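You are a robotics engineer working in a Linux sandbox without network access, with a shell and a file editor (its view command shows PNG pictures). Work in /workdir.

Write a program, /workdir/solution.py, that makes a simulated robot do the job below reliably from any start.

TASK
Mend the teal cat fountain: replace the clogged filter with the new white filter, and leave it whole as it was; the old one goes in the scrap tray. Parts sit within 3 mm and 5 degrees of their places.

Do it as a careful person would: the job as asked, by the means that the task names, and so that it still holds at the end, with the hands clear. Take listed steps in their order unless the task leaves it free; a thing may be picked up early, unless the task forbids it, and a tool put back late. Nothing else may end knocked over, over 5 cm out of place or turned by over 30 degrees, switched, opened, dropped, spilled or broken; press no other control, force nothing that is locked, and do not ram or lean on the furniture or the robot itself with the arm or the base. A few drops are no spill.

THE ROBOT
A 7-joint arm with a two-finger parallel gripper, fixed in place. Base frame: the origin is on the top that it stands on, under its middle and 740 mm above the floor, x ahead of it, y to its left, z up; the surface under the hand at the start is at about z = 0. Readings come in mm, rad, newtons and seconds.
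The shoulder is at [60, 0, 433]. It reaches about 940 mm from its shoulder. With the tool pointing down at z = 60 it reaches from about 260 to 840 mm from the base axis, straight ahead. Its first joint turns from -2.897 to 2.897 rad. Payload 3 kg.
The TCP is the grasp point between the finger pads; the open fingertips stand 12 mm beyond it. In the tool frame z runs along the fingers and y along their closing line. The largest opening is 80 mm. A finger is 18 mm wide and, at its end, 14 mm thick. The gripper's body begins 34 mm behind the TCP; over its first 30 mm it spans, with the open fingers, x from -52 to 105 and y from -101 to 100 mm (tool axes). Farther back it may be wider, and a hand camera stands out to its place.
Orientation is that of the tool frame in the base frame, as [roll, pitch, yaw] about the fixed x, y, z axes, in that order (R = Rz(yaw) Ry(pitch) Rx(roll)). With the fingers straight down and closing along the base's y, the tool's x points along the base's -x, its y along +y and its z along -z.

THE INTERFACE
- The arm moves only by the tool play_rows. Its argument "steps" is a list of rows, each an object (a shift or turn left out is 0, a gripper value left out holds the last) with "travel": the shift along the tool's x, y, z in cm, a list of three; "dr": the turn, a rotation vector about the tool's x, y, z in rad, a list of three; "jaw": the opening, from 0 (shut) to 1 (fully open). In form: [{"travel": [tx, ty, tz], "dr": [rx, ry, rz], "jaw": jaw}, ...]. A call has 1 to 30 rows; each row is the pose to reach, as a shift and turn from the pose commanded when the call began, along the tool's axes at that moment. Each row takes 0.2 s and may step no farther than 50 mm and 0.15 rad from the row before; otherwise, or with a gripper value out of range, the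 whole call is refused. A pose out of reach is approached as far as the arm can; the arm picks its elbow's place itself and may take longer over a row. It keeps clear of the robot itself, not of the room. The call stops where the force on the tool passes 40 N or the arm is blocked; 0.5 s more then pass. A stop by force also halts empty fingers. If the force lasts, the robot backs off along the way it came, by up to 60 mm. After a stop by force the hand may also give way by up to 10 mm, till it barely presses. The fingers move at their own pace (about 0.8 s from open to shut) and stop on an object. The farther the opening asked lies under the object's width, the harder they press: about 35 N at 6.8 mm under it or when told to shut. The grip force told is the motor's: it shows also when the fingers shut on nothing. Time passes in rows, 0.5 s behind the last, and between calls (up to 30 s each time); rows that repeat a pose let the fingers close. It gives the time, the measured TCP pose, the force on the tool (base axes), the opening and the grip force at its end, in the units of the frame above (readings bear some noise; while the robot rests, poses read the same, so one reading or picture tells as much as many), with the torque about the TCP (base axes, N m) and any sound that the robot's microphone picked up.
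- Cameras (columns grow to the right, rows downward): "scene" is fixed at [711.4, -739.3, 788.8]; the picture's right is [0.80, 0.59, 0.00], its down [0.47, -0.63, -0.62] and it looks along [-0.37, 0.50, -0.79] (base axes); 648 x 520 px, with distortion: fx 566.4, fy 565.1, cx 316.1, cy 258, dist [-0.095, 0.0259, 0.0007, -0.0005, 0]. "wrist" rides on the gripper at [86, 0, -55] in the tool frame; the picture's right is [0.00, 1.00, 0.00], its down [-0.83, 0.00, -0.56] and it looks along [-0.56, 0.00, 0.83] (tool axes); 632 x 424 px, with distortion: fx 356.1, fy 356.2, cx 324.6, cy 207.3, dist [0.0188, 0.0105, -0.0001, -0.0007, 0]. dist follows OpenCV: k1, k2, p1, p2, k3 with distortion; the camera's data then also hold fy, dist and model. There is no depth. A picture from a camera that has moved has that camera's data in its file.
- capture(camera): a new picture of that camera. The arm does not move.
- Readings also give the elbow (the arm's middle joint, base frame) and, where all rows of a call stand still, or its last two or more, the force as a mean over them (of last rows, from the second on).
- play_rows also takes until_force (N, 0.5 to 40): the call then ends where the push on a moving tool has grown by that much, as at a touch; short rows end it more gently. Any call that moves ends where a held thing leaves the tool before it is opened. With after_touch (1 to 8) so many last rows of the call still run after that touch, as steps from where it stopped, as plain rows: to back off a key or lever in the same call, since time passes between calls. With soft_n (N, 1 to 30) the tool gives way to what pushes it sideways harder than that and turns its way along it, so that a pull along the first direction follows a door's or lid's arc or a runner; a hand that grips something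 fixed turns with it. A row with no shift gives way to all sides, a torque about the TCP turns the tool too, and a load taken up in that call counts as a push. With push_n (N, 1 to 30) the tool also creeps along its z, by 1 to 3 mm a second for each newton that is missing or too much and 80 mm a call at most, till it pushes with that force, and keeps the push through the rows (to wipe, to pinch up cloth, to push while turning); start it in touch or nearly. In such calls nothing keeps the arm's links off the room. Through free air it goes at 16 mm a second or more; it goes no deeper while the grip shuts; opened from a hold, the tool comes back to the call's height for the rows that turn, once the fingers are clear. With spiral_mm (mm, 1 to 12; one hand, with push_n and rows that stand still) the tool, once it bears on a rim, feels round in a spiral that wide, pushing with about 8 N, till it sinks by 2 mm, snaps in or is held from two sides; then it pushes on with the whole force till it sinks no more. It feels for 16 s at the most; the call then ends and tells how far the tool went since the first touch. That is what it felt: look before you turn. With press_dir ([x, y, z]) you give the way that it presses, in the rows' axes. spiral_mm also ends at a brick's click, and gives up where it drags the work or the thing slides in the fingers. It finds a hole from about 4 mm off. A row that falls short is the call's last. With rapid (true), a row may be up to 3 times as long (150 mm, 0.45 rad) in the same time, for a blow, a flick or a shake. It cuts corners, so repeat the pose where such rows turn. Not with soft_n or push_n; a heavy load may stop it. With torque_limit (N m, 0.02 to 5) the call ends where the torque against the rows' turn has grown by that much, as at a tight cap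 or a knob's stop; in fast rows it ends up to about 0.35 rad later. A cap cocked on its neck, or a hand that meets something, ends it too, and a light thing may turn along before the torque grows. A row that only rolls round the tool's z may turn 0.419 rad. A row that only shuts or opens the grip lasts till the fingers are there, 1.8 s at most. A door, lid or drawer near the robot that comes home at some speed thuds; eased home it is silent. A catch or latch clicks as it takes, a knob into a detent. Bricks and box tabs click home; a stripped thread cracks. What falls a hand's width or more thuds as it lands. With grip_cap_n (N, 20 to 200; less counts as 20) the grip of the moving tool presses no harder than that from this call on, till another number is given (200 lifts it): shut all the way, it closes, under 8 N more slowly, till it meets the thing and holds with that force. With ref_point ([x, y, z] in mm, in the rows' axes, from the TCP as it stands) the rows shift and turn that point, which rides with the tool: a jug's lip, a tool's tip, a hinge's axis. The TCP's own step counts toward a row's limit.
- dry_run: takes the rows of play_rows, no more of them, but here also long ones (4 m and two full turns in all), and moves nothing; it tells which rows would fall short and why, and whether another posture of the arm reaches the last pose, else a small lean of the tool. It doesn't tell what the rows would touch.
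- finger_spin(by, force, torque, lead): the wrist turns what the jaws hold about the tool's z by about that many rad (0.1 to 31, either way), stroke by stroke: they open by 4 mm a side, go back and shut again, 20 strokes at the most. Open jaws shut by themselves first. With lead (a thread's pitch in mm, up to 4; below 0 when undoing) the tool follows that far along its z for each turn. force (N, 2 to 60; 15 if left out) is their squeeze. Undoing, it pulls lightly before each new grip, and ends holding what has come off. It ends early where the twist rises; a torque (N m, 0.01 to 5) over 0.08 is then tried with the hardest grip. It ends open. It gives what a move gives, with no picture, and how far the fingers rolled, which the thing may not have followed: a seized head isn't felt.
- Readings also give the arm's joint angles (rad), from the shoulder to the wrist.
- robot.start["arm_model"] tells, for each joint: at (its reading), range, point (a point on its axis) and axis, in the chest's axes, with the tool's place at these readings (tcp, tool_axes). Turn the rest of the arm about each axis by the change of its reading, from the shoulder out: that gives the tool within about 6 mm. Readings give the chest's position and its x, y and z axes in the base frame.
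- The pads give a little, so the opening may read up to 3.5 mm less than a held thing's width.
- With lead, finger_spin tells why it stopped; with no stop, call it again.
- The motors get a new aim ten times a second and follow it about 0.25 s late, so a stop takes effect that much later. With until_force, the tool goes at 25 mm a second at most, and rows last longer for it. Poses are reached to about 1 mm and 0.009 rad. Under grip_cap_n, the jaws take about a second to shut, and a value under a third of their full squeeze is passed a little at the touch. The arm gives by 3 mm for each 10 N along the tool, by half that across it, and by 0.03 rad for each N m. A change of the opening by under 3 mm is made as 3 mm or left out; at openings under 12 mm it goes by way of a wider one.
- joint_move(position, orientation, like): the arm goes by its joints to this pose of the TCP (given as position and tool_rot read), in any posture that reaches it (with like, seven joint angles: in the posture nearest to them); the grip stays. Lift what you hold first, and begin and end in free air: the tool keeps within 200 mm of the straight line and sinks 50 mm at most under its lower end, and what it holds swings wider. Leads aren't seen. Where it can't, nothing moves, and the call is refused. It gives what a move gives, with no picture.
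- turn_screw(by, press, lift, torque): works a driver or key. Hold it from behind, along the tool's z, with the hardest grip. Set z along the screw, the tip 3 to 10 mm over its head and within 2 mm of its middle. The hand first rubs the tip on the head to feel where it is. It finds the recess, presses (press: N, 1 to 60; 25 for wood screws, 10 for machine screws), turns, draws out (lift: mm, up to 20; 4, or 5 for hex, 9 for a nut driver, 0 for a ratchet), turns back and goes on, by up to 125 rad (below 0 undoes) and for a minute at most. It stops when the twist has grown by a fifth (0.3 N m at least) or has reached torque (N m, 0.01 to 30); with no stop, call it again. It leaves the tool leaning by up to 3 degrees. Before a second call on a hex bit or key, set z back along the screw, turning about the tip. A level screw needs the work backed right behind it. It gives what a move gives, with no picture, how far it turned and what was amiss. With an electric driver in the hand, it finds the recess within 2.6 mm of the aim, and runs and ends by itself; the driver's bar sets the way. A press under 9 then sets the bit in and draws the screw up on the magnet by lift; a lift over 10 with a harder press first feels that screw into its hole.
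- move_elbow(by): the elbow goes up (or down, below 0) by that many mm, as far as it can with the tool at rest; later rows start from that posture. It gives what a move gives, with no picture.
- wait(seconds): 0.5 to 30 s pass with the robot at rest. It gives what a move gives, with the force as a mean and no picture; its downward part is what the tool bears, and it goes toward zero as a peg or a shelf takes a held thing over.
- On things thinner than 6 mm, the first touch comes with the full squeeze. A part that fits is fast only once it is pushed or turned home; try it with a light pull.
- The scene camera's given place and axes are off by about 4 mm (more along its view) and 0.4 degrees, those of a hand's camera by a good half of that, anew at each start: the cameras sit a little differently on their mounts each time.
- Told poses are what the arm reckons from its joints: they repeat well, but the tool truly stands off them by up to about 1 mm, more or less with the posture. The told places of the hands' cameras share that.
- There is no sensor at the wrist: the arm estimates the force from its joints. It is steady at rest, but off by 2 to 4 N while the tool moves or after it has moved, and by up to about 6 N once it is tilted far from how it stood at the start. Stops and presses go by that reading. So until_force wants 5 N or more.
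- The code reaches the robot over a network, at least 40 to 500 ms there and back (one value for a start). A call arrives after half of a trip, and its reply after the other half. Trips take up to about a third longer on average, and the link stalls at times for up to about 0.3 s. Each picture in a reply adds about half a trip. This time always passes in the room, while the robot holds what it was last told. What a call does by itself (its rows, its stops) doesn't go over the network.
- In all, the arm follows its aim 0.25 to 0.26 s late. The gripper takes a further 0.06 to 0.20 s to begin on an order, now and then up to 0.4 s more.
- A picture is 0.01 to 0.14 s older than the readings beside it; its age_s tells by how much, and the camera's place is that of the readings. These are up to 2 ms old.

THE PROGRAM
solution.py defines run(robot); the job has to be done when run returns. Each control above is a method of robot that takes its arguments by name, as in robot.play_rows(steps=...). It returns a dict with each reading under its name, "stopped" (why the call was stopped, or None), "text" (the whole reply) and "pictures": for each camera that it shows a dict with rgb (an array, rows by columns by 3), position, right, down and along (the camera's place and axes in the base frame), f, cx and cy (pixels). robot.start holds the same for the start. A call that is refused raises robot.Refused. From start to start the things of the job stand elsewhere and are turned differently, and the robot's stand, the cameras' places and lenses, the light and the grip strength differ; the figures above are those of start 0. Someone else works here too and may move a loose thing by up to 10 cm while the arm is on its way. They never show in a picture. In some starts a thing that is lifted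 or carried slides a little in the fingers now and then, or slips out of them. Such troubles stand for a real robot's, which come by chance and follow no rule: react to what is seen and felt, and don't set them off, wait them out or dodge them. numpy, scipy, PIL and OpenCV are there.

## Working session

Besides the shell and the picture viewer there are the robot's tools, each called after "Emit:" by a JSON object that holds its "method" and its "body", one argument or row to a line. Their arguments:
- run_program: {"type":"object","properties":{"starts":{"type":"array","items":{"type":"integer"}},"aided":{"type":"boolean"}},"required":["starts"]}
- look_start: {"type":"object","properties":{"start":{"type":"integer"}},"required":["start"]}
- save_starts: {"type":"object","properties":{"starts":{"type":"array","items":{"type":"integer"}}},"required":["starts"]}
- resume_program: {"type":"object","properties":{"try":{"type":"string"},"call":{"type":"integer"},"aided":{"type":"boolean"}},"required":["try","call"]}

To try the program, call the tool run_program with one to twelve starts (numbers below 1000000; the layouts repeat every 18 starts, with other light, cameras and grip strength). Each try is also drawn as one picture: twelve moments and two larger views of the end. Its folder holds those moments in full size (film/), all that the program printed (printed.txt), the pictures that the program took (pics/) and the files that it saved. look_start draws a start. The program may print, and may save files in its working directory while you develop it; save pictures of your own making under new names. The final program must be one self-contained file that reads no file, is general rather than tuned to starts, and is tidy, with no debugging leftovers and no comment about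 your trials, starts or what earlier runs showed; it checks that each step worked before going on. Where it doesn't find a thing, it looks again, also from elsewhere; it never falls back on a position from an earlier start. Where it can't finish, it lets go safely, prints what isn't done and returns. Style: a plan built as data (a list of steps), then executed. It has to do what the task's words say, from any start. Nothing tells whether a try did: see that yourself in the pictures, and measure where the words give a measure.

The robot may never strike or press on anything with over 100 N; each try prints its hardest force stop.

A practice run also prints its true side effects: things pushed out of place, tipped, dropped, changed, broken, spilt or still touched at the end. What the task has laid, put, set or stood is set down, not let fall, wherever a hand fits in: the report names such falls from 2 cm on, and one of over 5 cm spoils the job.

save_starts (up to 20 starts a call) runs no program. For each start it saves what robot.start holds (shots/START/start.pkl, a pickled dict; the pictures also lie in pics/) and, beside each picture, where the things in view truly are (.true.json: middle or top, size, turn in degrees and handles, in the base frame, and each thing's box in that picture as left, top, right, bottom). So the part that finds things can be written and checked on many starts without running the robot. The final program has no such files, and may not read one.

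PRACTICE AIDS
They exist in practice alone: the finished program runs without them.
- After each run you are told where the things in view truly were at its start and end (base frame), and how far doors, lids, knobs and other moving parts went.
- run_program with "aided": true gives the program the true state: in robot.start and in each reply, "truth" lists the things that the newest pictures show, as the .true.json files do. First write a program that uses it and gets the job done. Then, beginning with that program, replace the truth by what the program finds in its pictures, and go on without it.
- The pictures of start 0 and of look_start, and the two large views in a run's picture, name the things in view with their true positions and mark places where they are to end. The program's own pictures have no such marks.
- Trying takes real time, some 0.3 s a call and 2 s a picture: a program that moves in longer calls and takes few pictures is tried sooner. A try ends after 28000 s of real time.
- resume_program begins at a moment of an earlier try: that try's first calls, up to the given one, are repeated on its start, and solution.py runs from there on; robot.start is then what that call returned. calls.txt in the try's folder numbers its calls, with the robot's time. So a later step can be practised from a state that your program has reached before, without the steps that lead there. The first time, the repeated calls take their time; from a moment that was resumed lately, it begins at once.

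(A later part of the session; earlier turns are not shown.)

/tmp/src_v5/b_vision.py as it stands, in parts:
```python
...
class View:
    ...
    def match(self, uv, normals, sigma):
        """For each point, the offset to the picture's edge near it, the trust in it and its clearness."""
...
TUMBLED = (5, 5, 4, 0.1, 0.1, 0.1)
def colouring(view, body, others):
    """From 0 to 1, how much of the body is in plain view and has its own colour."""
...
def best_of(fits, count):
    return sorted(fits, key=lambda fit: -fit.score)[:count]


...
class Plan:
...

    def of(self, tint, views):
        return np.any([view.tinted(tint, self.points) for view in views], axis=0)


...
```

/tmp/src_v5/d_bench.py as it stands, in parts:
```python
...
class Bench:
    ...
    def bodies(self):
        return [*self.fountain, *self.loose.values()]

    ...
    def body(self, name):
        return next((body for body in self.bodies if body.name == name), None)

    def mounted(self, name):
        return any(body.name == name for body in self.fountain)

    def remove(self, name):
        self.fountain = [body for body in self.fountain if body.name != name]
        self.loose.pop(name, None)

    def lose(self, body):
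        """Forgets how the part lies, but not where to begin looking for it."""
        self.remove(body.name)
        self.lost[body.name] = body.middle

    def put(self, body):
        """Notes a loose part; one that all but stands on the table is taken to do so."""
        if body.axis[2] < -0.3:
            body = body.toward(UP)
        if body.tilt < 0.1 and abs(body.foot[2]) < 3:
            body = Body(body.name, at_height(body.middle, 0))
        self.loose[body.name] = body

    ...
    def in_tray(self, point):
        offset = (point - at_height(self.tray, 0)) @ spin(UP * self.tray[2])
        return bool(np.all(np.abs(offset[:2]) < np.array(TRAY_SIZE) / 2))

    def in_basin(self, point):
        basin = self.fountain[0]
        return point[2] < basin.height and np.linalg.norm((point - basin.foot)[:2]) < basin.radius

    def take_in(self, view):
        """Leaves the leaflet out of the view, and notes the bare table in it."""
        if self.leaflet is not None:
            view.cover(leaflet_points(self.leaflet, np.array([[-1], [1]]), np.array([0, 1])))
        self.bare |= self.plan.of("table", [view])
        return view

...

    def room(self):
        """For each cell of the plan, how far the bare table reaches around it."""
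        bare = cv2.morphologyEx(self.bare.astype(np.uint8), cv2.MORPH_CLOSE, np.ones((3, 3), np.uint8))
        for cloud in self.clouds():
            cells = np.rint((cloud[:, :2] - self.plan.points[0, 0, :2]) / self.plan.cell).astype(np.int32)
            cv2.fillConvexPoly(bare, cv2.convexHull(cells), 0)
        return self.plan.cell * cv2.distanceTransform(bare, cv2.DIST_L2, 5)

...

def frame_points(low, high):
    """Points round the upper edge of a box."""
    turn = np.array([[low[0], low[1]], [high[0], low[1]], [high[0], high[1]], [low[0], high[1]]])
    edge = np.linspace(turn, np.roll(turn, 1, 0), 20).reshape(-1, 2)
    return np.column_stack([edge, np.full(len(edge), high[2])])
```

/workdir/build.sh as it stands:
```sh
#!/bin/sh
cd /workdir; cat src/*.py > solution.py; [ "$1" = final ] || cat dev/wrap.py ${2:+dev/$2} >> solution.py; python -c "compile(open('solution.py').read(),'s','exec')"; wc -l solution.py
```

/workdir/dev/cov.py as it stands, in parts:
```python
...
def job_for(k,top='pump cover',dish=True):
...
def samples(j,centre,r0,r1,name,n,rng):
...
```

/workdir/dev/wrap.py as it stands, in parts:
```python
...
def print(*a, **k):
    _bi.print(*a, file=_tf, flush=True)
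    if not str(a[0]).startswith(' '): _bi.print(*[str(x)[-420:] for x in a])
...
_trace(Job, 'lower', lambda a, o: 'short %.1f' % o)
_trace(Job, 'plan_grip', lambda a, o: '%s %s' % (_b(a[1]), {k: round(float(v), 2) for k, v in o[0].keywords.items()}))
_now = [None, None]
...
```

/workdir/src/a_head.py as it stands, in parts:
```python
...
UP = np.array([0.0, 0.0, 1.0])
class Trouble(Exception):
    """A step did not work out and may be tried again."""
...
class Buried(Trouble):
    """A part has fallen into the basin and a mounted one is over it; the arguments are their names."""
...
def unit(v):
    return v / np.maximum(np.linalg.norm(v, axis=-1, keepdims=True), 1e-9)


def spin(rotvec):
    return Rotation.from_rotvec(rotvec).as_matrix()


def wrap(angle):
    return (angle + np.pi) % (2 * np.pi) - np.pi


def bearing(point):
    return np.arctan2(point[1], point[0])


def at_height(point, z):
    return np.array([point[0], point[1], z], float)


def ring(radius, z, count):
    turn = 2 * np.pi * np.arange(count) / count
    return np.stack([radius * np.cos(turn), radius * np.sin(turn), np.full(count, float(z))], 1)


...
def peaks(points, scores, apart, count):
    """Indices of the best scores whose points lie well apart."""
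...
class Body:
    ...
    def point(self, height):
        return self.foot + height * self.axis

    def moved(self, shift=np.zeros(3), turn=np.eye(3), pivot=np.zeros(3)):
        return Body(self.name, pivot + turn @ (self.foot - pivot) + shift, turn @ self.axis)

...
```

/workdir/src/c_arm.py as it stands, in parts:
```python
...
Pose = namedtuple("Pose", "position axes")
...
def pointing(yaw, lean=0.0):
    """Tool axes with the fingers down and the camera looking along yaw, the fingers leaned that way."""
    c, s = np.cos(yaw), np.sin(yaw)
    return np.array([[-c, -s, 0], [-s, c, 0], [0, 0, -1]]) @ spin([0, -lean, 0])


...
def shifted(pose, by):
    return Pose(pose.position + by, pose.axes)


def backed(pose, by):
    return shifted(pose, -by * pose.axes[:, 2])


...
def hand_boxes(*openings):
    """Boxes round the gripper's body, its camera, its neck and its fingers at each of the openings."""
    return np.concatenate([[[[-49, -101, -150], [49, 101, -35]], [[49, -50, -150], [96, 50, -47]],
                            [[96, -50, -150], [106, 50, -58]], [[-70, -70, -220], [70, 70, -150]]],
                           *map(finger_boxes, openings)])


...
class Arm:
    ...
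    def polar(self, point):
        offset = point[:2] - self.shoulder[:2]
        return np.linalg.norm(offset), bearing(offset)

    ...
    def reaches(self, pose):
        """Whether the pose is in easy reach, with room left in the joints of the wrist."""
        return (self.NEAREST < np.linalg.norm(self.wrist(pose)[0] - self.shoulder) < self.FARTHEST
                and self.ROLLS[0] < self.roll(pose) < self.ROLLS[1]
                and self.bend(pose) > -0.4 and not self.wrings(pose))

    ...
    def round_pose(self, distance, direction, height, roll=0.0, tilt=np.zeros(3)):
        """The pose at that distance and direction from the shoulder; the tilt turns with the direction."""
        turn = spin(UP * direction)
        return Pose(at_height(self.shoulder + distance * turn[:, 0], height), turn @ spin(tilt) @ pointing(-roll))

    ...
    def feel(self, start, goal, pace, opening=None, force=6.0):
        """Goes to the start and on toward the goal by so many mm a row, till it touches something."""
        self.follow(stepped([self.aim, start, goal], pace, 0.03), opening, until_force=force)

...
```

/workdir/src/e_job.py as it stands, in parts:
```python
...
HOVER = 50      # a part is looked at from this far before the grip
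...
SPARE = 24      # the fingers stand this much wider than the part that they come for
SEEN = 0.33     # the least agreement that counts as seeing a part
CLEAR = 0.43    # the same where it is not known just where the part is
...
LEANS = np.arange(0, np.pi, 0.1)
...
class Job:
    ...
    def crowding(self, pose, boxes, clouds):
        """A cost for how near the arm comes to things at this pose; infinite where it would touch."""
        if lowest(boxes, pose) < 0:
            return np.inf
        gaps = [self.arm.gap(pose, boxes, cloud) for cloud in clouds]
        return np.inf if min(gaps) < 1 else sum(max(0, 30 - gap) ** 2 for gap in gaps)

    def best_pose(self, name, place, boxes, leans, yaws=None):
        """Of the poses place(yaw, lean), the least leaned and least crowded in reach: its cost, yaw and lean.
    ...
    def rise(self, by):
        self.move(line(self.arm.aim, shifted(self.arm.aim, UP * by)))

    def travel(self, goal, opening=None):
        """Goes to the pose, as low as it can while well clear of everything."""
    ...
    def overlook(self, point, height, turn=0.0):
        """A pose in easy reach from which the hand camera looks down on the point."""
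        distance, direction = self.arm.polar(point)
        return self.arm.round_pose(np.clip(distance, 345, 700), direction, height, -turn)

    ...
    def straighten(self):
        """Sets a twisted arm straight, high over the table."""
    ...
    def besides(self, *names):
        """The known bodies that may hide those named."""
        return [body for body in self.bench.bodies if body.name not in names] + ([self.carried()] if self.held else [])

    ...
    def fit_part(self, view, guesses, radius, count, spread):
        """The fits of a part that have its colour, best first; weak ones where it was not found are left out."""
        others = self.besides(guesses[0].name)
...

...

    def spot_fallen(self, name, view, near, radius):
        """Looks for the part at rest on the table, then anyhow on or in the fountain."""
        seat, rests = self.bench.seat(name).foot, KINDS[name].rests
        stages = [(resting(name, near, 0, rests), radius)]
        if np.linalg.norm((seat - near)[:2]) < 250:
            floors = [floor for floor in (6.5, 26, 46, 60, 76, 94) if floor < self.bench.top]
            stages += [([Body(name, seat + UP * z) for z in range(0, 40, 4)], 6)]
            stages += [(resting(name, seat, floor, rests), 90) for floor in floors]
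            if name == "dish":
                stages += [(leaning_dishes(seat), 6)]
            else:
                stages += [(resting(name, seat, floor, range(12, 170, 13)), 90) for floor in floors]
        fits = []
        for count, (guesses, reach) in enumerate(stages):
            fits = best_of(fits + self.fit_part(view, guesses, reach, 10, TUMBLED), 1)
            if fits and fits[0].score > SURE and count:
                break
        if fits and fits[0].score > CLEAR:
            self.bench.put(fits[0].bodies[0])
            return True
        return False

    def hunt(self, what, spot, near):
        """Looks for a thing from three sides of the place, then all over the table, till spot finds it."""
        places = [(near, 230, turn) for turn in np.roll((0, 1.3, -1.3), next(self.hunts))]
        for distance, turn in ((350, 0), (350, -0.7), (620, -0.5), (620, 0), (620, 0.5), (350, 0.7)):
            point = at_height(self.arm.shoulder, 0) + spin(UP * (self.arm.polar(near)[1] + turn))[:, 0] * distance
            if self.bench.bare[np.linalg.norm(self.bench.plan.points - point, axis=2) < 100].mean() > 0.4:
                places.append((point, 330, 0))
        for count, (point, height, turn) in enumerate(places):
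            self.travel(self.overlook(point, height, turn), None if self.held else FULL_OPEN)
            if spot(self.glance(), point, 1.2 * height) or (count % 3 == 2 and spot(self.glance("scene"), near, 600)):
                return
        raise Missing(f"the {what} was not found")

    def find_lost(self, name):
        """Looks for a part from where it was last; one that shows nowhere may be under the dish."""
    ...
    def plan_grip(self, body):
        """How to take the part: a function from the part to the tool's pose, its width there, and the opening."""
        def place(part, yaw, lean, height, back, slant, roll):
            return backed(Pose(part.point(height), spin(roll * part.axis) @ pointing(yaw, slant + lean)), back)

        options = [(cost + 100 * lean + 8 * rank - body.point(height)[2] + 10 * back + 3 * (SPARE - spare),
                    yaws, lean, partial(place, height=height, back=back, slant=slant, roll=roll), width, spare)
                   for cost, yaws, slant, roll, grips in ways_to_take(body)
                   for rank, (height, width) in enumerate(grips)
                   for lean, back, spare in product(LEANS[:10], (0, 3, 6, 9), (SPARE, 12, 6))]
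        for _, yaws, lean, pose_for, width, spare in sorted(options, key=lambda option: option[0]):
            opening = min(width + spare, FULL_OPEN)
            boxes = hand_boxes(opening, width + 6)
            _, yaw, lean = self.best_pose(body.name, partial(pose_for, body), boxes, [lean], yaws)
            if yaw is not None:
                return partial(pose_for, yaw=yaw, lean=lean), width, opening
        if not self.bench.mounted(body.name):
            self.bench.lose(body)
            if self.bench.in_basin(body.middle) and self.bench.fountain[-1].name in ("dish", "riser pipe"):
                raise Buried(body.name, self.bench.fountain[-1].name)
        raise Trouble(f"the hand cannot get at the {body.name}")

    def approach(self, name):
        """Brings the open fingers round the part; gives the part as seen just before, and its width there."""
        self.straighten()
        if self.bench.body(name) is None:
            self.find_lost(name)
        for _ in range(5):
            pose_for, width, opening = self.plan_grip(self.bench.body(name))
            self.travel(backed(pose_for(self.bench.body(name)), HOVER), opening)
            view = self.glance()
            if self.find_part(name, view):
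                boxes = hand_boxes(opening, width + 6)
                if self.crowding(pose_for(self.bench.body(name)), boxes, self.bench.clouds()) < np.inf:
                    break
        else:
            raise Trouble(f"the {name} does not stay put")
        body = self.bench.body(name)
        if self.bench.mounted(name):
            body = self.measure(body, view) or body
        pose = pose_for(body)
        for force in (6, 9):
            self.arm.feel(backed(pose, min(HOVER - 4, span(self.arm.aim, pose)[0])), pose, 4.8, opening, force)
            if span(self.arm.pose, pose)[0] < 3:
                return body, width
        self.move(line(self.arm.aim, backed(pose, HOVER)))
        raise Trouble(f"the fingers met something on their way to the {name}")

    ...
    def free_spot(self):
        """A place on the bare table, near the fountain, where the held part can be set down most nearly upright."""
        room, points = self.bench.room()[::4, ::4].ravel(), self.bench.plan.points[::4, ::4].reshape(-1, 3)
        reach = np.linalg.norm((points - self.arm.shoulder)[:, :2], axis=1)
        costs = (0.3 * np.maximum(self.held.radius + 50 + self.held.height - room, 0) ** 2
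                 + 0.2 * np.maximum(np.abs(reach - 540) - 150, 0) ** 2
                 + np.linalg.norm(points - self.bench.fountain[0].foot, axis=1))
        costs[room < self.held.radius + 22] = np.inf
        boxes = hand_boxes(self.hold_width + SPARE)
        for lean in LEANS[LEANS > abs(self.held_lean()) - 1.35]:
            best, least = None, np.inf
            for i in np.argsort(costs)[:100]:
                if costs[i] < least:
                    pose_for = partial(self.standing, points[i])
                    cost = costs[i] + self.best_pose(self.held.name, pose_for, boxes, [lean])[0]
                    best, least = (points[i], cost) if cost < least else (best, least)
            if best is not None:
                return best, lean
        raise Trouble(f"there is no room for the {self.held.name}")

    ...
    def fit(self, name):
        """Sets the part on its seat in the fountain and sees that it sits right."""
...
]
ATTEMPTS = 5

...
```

```bash
cd /workdir; python - <<'EOF'
import glob,re,numpy as np
out=[]
for f in sorted(glob.glob('/workdir/runs/*/trace.txt')):
    if int(f[14:17])<28: continue
    L=open(f).read().split('\n')
    for i,l in enumerate(L):
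        m=re.match(r'\s+search n(\d+) r(\d+) ([a-z ]+) \[([^\]]*)\] tilt (\S+) head \S+ col (\S+) \[([^,\]]*)',l)
        if m and m.group(3)!='basin' and int(m.group(2))!=6 or (m and int(m.group(1))>2):
            p=np.array([float(x) for x in m.group(4).split()])
            for x in L[i+1:i+14]:
                if x.startswith('  #'): break
                g=re.match(r'\s+plan_grip ([a-z ]+) \[([^\]]*)\]',x)
                if g and g.group(1)==m.group(3) and np.linalg.norm(np.array([float(y) for y in g.group(2).split()])[:2]-p[:2])<1.5 and float(m.group(6))<0.8:
                    out.append((f[14:26],m.group(3),'n'+m.group(1),'z%.0f'%p[2],'t%.0f'%float(m.group(5)),float(m.group(7)),float(m.group(6)))); break
for o in sorted(out,key=lambda o:o[-1]): print(*o)
EOF
```

```text
032_start40/ spout n258 z69 t117 0.93 0.2
032_start40/ spout n32 z64 t94 0.84 0.29
034_start6/t dish n1 z1 t0 0.7 0.49
056_start113 pump cover n32 z29 t91 0.68 0.49
034_start15/ spout n32 z20 t177 0.6 0.54
034_start5/t spout n32 z23 t169 0.77 0.57
034_start6/t spout n32 z17 t100 0.77 0.6
032_start37/ spout n32 z24 t179 0.79 0.64
031_start20/ spout n32 z72 t2 0.68 0.65
031_start22/ pump cover n32 z8 t1 0.65 0.65
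031_start22/ pump cover n10 z9 t2 0.65 0.65
032_start41/ pump cover n32 z7 t0 0.84 0.65
032_start41/ pump cover n10 z8 t0 0.84 0.65
056_start106 spout n32 z-3 t1 0.69 0.66
034_start4/t spout n32 z18 t88 0.58 0.68
031_start24/ spout n32 z-2 t1 0.7 0.71
034_start5/t spout n32 z-1 t1 0.76 0.71
054_start99/ dish n10 z75 t0 0.77 0.74
034_start6/t spout n32 z-0 t2 0.7 0.76
031_start25/ white filter n2 z1 t0 0.62 0.77
032_start39/ dish n258 z68 t71 0.69 0.77
032_start25/ white filter n2 z1 t0 0.63 0.78
032_start43/ clogged filter n31 z7 t1 0.68 0.78
031_start27/ dish n1 z1 t0 0.74 0.79
056_start107 spout n32 z-0 t1 0.75 0.79
```

```bash
cd /workdir; python - <<'EOF'
p='src/e_job.py'; s=open(p).read()
def rep(a,b):
    global s
    assert s.count(a)==1,(s.count(a),a); s=s.replace(a,b)
rep('''SEEN = 0.33 ''','''NUDGE = 70      # a part that the open fingers cannot get round is pushed this far
SEEN = 0.33 ''')
rep('''        distance, direction = self.arm.polar(point)
        return self.arm.round_pose(np.clip''','''        distance, direction = self.arm.polar(self.bench.off_wall(point))
        return self.arm.round_pose(np.clip''')
rep('''    def spot_fallen(self, name, view, near, radius):
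''','''    def plausible(self, view, body):
        """Whether a fallen part can lie so; away from the fountain a pale one has to show in full, among much else."""
        if np.linalg.norm((body.middle - self.bench.fountain[0].foot)[:2]) < 150 or self.bench.in_tray(body.middle):
            return True
        return (self.bench.bareness(body.middle, body.radius + 40) > 0.3
                and (body.tint != "pale" or colouring(view, body, self.besides(body.name)) > 0.7))

    def spot_fallen(self, name, view, near, radius):
''')
rep('''            fits = best_of(fits + self.fit_part(view, guesses, reach, 10, TUMBLED), 1)
''','''            found = self.fit_part(view, guesses, reach, 10, TUMBLED)
            fits = best_of(fits + [fit for fit in found if self.plausible(view, fit.bodies[0])], 1)
''')
rep('''            if self.bench.bare[np.linalg.norm(self.bench.plan.points - point, axis=2) < 100].mean() > 0.4:
''','''            if self.bench.bareness(point, 100) > 0.4:
''')
rep('''        """How to take the part: a function from the part to the tool's pose, its width there, and the opening."""
''','''        """A way to take the part, if any: a function from it to the tool's pose, its width there, the opening."""
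''')
old=s[s.index("        if not self.bench.mounted(body.name):\n            self.bench.lose(body)"):s.index("            self.travel(backed(pose_for(self.bench.body(name)), HOVER), opening)")]
rep(old,'''        return None

    def plan_nudge(self, body):
        """A way to push the part toward free table with the shut fingers, if any: their first and last poses."""
        def place(point, yaw, lean):
            return Pose(point, pointing(yaw, lean))

        boxes, room = hand_boxes(4), self.bench.room(body.name)
        clouds = [cloud for cloud in self.bench.clouds() if cloud is not body.cloud]
        ways = [(room[self.bench.cell(body.middle + push)], push) for push in ring(NUDGE, 0, 24)]
        for space, push in sorted(ways, key=lambda way: -way[0]):
            behind = body.middle + unit(push) * (((body.cloud - body.middle) @ unit(push)).min() - 15)
            for height in (20, 26, 30) if space > body.radius + 15 else ():
                start = partial(place, at_height(behind, height))
                _, yaw, lean = self.best_pose(body.name, start, boxes, LEANS[:7:3])
                poses = [] if yaw is None else [shifted(start(yaw, lean), push * share / 4) for share in range(5)]
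                if poses and all(self.arm.reaches(p) and self.crowding(p, boxes, clouds) < np.inf for p in poses):
                    return poses[0], poses[-1]
        return None

    def clear_way(self, body):
        """Pushes a part that the open fingers cannot get round into the open, and finds it again."""
        above, buried = self.bench.fountain[-1].name, self.bench.in_basin(body.middle)
        if self.bench.mounted(body.name):
            raise Trouble(f"the hand cannot get at the {body.name}")
        nudge = None if buried else self.plan_nudge(body)
        if nudge:
            self.travel(backed(nudge[0], HOVER), 4)
            self.arm.feel(self.arm.aim, nudge[0], 4.8)
            self.arm.feel(self.arm.aim, shifted(self.arm.aim, nudge[1].position - nudge[0].position), 4.8, force=9)
            self.rise(HOVER)
        self.bench.lose(body)
        if nudge:
            self.find_lost(body.name)
        elif above == "dish" or (buried and above == "riser pipe"):
            raise Buried(body.name, above)
        else:
            raise Trouble(f"the hand cannot get at the {body.name}")

    def approach(self, name):
        """Brings the open fingers round the part; gives the part as seen just before, and its width there."""
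        self.straighten()
        if self.bench.body(name) is None:
            self.find_lost(name)
        for _ in range(6):
            grip = self.plan_grip(self.bench.body(name))
            if grip is None:
                self.clear_way(self.bench.body(name))
                continue
            pose_for, width, opening = grip
''')
rep('''        room, points = self.bench.room()[::4, ::4].ravel()''','''        room, points = self.bench.room()[::4, ::4].ravel()''')
rep("ATTEMPTS = 5","ATTEMPTS = 7")
open(p,'w').write(s)
p='src/d_bench.py'; s=open(p).read()
rep('''np.array([[-1], [1]]), np.array([0, 1])))''','''np.array([[-1.08], [1.08]]), np.array([-0.1, 0, 1.05])))''')
old=s[s.index("    def room(self):"):s.index("def frame_points")]
rep(old,'''    def off_wall(self, point):
        """The point, brought forward to the line of the leaflet's foot if it lies nearer to the wall."""
        if self.leaflet is None:
            return point
        back = spin(UP * self.leaflet[2])[:, 1]
        return point - back * max((point - at_height(self.leaflet, 0)) @ back, 0)

    def around(self, point, radius):
        return np.linalg.norm(self.plan.points - at_height(point, 0), axis=2) < radius

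    def bareness(self, point, radius):
        """The share of bare table round the point."""
        return (self.bare & self.around(point, radius)).sum() * self.plan.cell ** 2 / (np.pi * radius ** 2)

    def block(self, point, radius):
        self.bare &= ~self.around(point, radius)

    def room(self, clouds):
        """For each cell of the plan, how far the bare table reaches around it, with those things on it."""
        bare = cv2.morphologyEx(self.bare.astype(np.uint8), cv2.MORPH_CLOSE, np.ones((3, 3), np.uint8))
        for cloud in clouds:
            cv2.fillConvexPoly(bare, cv2.convexHull(self.plan.cells(cloud)), 0)
        return self.plan.cell * cv2.distanceTransform(bare, cv2.DIST_L2, 5)


''')
open(p,'w').write(s)
p='src/b_vision.py'; s=open(p).read()
rep('''    def of(self, tint, views):
''','''    def cells(self, points):
        """The column and the row that each point lies in, or nearest to."""
        cells = np.rint((points[..., :2] - self.points[0, 0, :2]) / self.cell)
        return np.clip(cells, 0, len(self.points) - 1).astype(np.int32)

    def of(self, tint, views):
''')
open(p,'w').write(s)
p='src/e_job.py'; s=open(p).read()
rep('''        room, points = self.bench.room()[::4, ::4].ravel(), self.bench.plan.points[::4, ::4].reshape(-1, 3)
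''','''        room = self.bench.room(self.bench.clouds())[::4, ::4].ravel()
        points = self.bench.plan.points[::4, ::4].reshape(-1, 3)
''')
old=s[s.index("        boxes, room = hand_boxes(4)"):s.index("    def approach(self, name):")]
rep(old,'''        boxes, clouds = hand_boxes(4), [cloud for cloud in self.bench.clouds() if cloud is not body.cloud]
        ways = ring(1, 0, 24)
        column, row = self.bench.plan.cells(body.middle + NUDGE * ways).T
        rooms = self.bench.room(clouds)[row, column]
        for way, height in product(ways[peaks(ways, rooms - body.radius - 15, 0.1, len(ways))], (20, 26, 30)):
            behind = at_height(body.middle + way * (((body.cloud - body.middle) @ way).min() - 15), height)
            _, yaw, lean = self.best_pose(body.name, partial(place, behind), boxes, LEANS[:7:3])
            if yaw is not None:
                poses = [place(behind + way * far, yaw, lean) for far in np.linspace(0, NUDGE, 5)]
                if all(self.arm.reaches(pose) and self.crowding(pose, boxes, clouds) < np.inf for pose in poses):
                    return poses[0], way
        return None

    def nudge(self, body):
        """Pushes a part that the open fingers cannot get round into the open, and finds it again."""
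        top, inside = self.bench.fountain[-1].name, self.bench.in_basin(body.middle)
        plan = None if inside else self.plan_nudge(body)
        if plan is None:
            self.bench.lose(body)
            if top == "dish" or (inside and top == "riser pipe"):
                raise Buried(body.name, top)
            raise Trouble(f"the hand cannot get at the {body.name}")
        start, way = plan
        self.travel(backed(start, HOVER), 4)
        self.bench.lose(body.moved(NUDGE * way))
        self.arm.feel(self.arm.aim, start, 4.8)
        self.arm.feel(self.arm.aim, shifted(self.arm.aim, NUDGE * way), 4.8, force=9)
        self.rise(HOVER)
        self.find_lost(body.name)

''')
rep('''if any: their first and last poses."""''','''if any: their pose and the direction."""''')
rep('''            if grip is None:
                self.clear_way(self.bench.body(name))
                continue
''','''            if grip is None and self.bench.mounted(name):
                raise Trouble(f"the hand cannot get at the {name}")
            if grip is None:
                self.nudge(self.bench.body(name))
                continue
''')
open(p,'w').write(s)
p='dev/wrap.py'; s=open(p).read()
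rep("{k: round(float(v), 2) for k, v in o[0].keywords.items()}))","o and {k: round(float(v), 2) for k, v in o[0].keywords.items()}))\n_trace(Job, 'plan_nudge', lambda a, o: o and (o[0].position, o[0].axes[:, 2], o[1]))")
open(p,'w').write(s)
EOF
cat > dev/cov2.py <<'EOF'
from cov import *
rng=np.random.default_rng(int(sys.argv[1]))
for name,top in (('riser pipe','pump cover'),('spout','dish')):
    n=0
    for k in eval(sys.argv[2]):
        j,c=job_for(k,top)
        j.bench.bare[:]=j.bench.bare|j.bench.around(c,260)
        for r,a,b in samples(j,c,100,175,name,10,rng):
            j.bench.put(b); n+=1; t0=time.time()
            if j.plan_grip(b) is None:
                t1=time.time(); p=j.plan_nudge(b)
                after=p and j.plan_grip((j.bench.put(b.moved(p[1]*NUDGE)),j.bench.body(name))[1]) is not None
                print(name,k,round(r),'sh',round(j.arm.polar(b.middle)[0]),p and ('z',p[0].position[2],'lean',round(np.arccos(-p[0].axes[2,2]),1),'out',round(np.degrees(wrap(bearing(p[1])-a)))),after,'%.0fs %.0fs'%(t1-t0,time.time()-t1),flush=True)
            j.bench.remove(name)
    print(name,n)
EOF
export PYTHONPATH=$PYTHONPATH:dev; (timeout 570 python dev/cov2.py 0 "(13,17,5)" > /tmp/c1.txt &  timeout 570 python dev/cov2.py 1 "(0,7,9)" > /tmp/c2.txt; wait); cat /tmp/c1.txt /tmp/c2.txt
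```

```text
riser pipe 13 120 sh 319 ('z', np.float64(30.0), 'lean', np.float64(0.0), 'out', 60) False 3s 6s
riser pipe 13 155 sh 278 None None 2s 2s
riser pipe 13 109 sh 513 ('z', np.float64(30.0), 'lean', np.float64(0.0), 'out', 79) True 3s 3s
riser pipe 13 146 sh 301 ('z', np.float64(30.0), 'lean', np.float64(0.0), 'out', 25) True 2s 1s
riser pipe 13 152 sh 299 ('z', np.float64(30.0), 'lean', np.float64(0.0), 'out', 24) True 2s 1s
riser pipe 17 124 sh 401 ('z', np.float64(30.0), 'lean', np.float64(0.0), 'out', -64) True 3s 3s
riser pipe 17 117 sh 586 ('z', np.float64(30.0), 'lean', np.float64(0.3), 'out', 63) True 3s 1s
riser pipe 5 172 sh 244 None None 2s 2s
riser pipe 30
spout 13 162 sh 565 ('z', np.float64(26.0), 'lean', np.float64(0.3), 'out', -77) True 7s 1s
spout 13 123 sh 414 None None 5s 5s
spout 17 114 sh 574 None None 6s 2s
spout 5 106 sh 478 None None 9s 2s
spout 5 138 sh 254 None None 4s 3s
spout 30
riser pipe 0 131 sh 429 ('z', np.float64(30.0), 'lean', np.float64(0.0), 'out', 73) True 3s 1s
riser pipe 0 120 sh 264 None None 3s 2s
riser pipe 0 136 sh 195 None None 2s 2s
riser pipe 0 112 sh 213 None None 2s 2s
riser pipe 7 163 sh 815 None None 1s 2s
riser pipe 7 106 sh 772 None None 2s 4s
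riser pipe 7 116 sh 763 None None 4s 3s
riser pipe 7 136 sh 797 None None 2s 3s
riser pipe 7 169 sh 502 None None 4s 1s
riser pipe 7 158 sh 815 None None 1s 2s
riser pipe 9 141 sh 212 None None 2s 2s
riser pipe 9 119 sh 400 ('z', np.float64(26.0), 'lean', np.float64(0.3), 'out', 61) True 3s 1s
riser pipe 9 150 sh 148 None None 2s 1s
riser pipe 30
spout 0 123 sh 185 None None 3s 1s
spout 0 116 sh 247 None None 3s 1s
spout 0 159 sh 259 None None 4s 2s
spout 7 109 sh 660 None None 6s 2s
spout 7 129 sh 795 None None 2s 3s
spout 7 120 sh 765 None None 5s 3s
spout 9 157 sh 185 None None 6s 2s
spout 9 128 sh 164 None None 3s 1s
spout 9 159 sh 161 None None 2s 1s
spout 9 172 sh 449 None None 5s 2s
spout 9 112 sh 235 None None 4s 2s
spout 30
```

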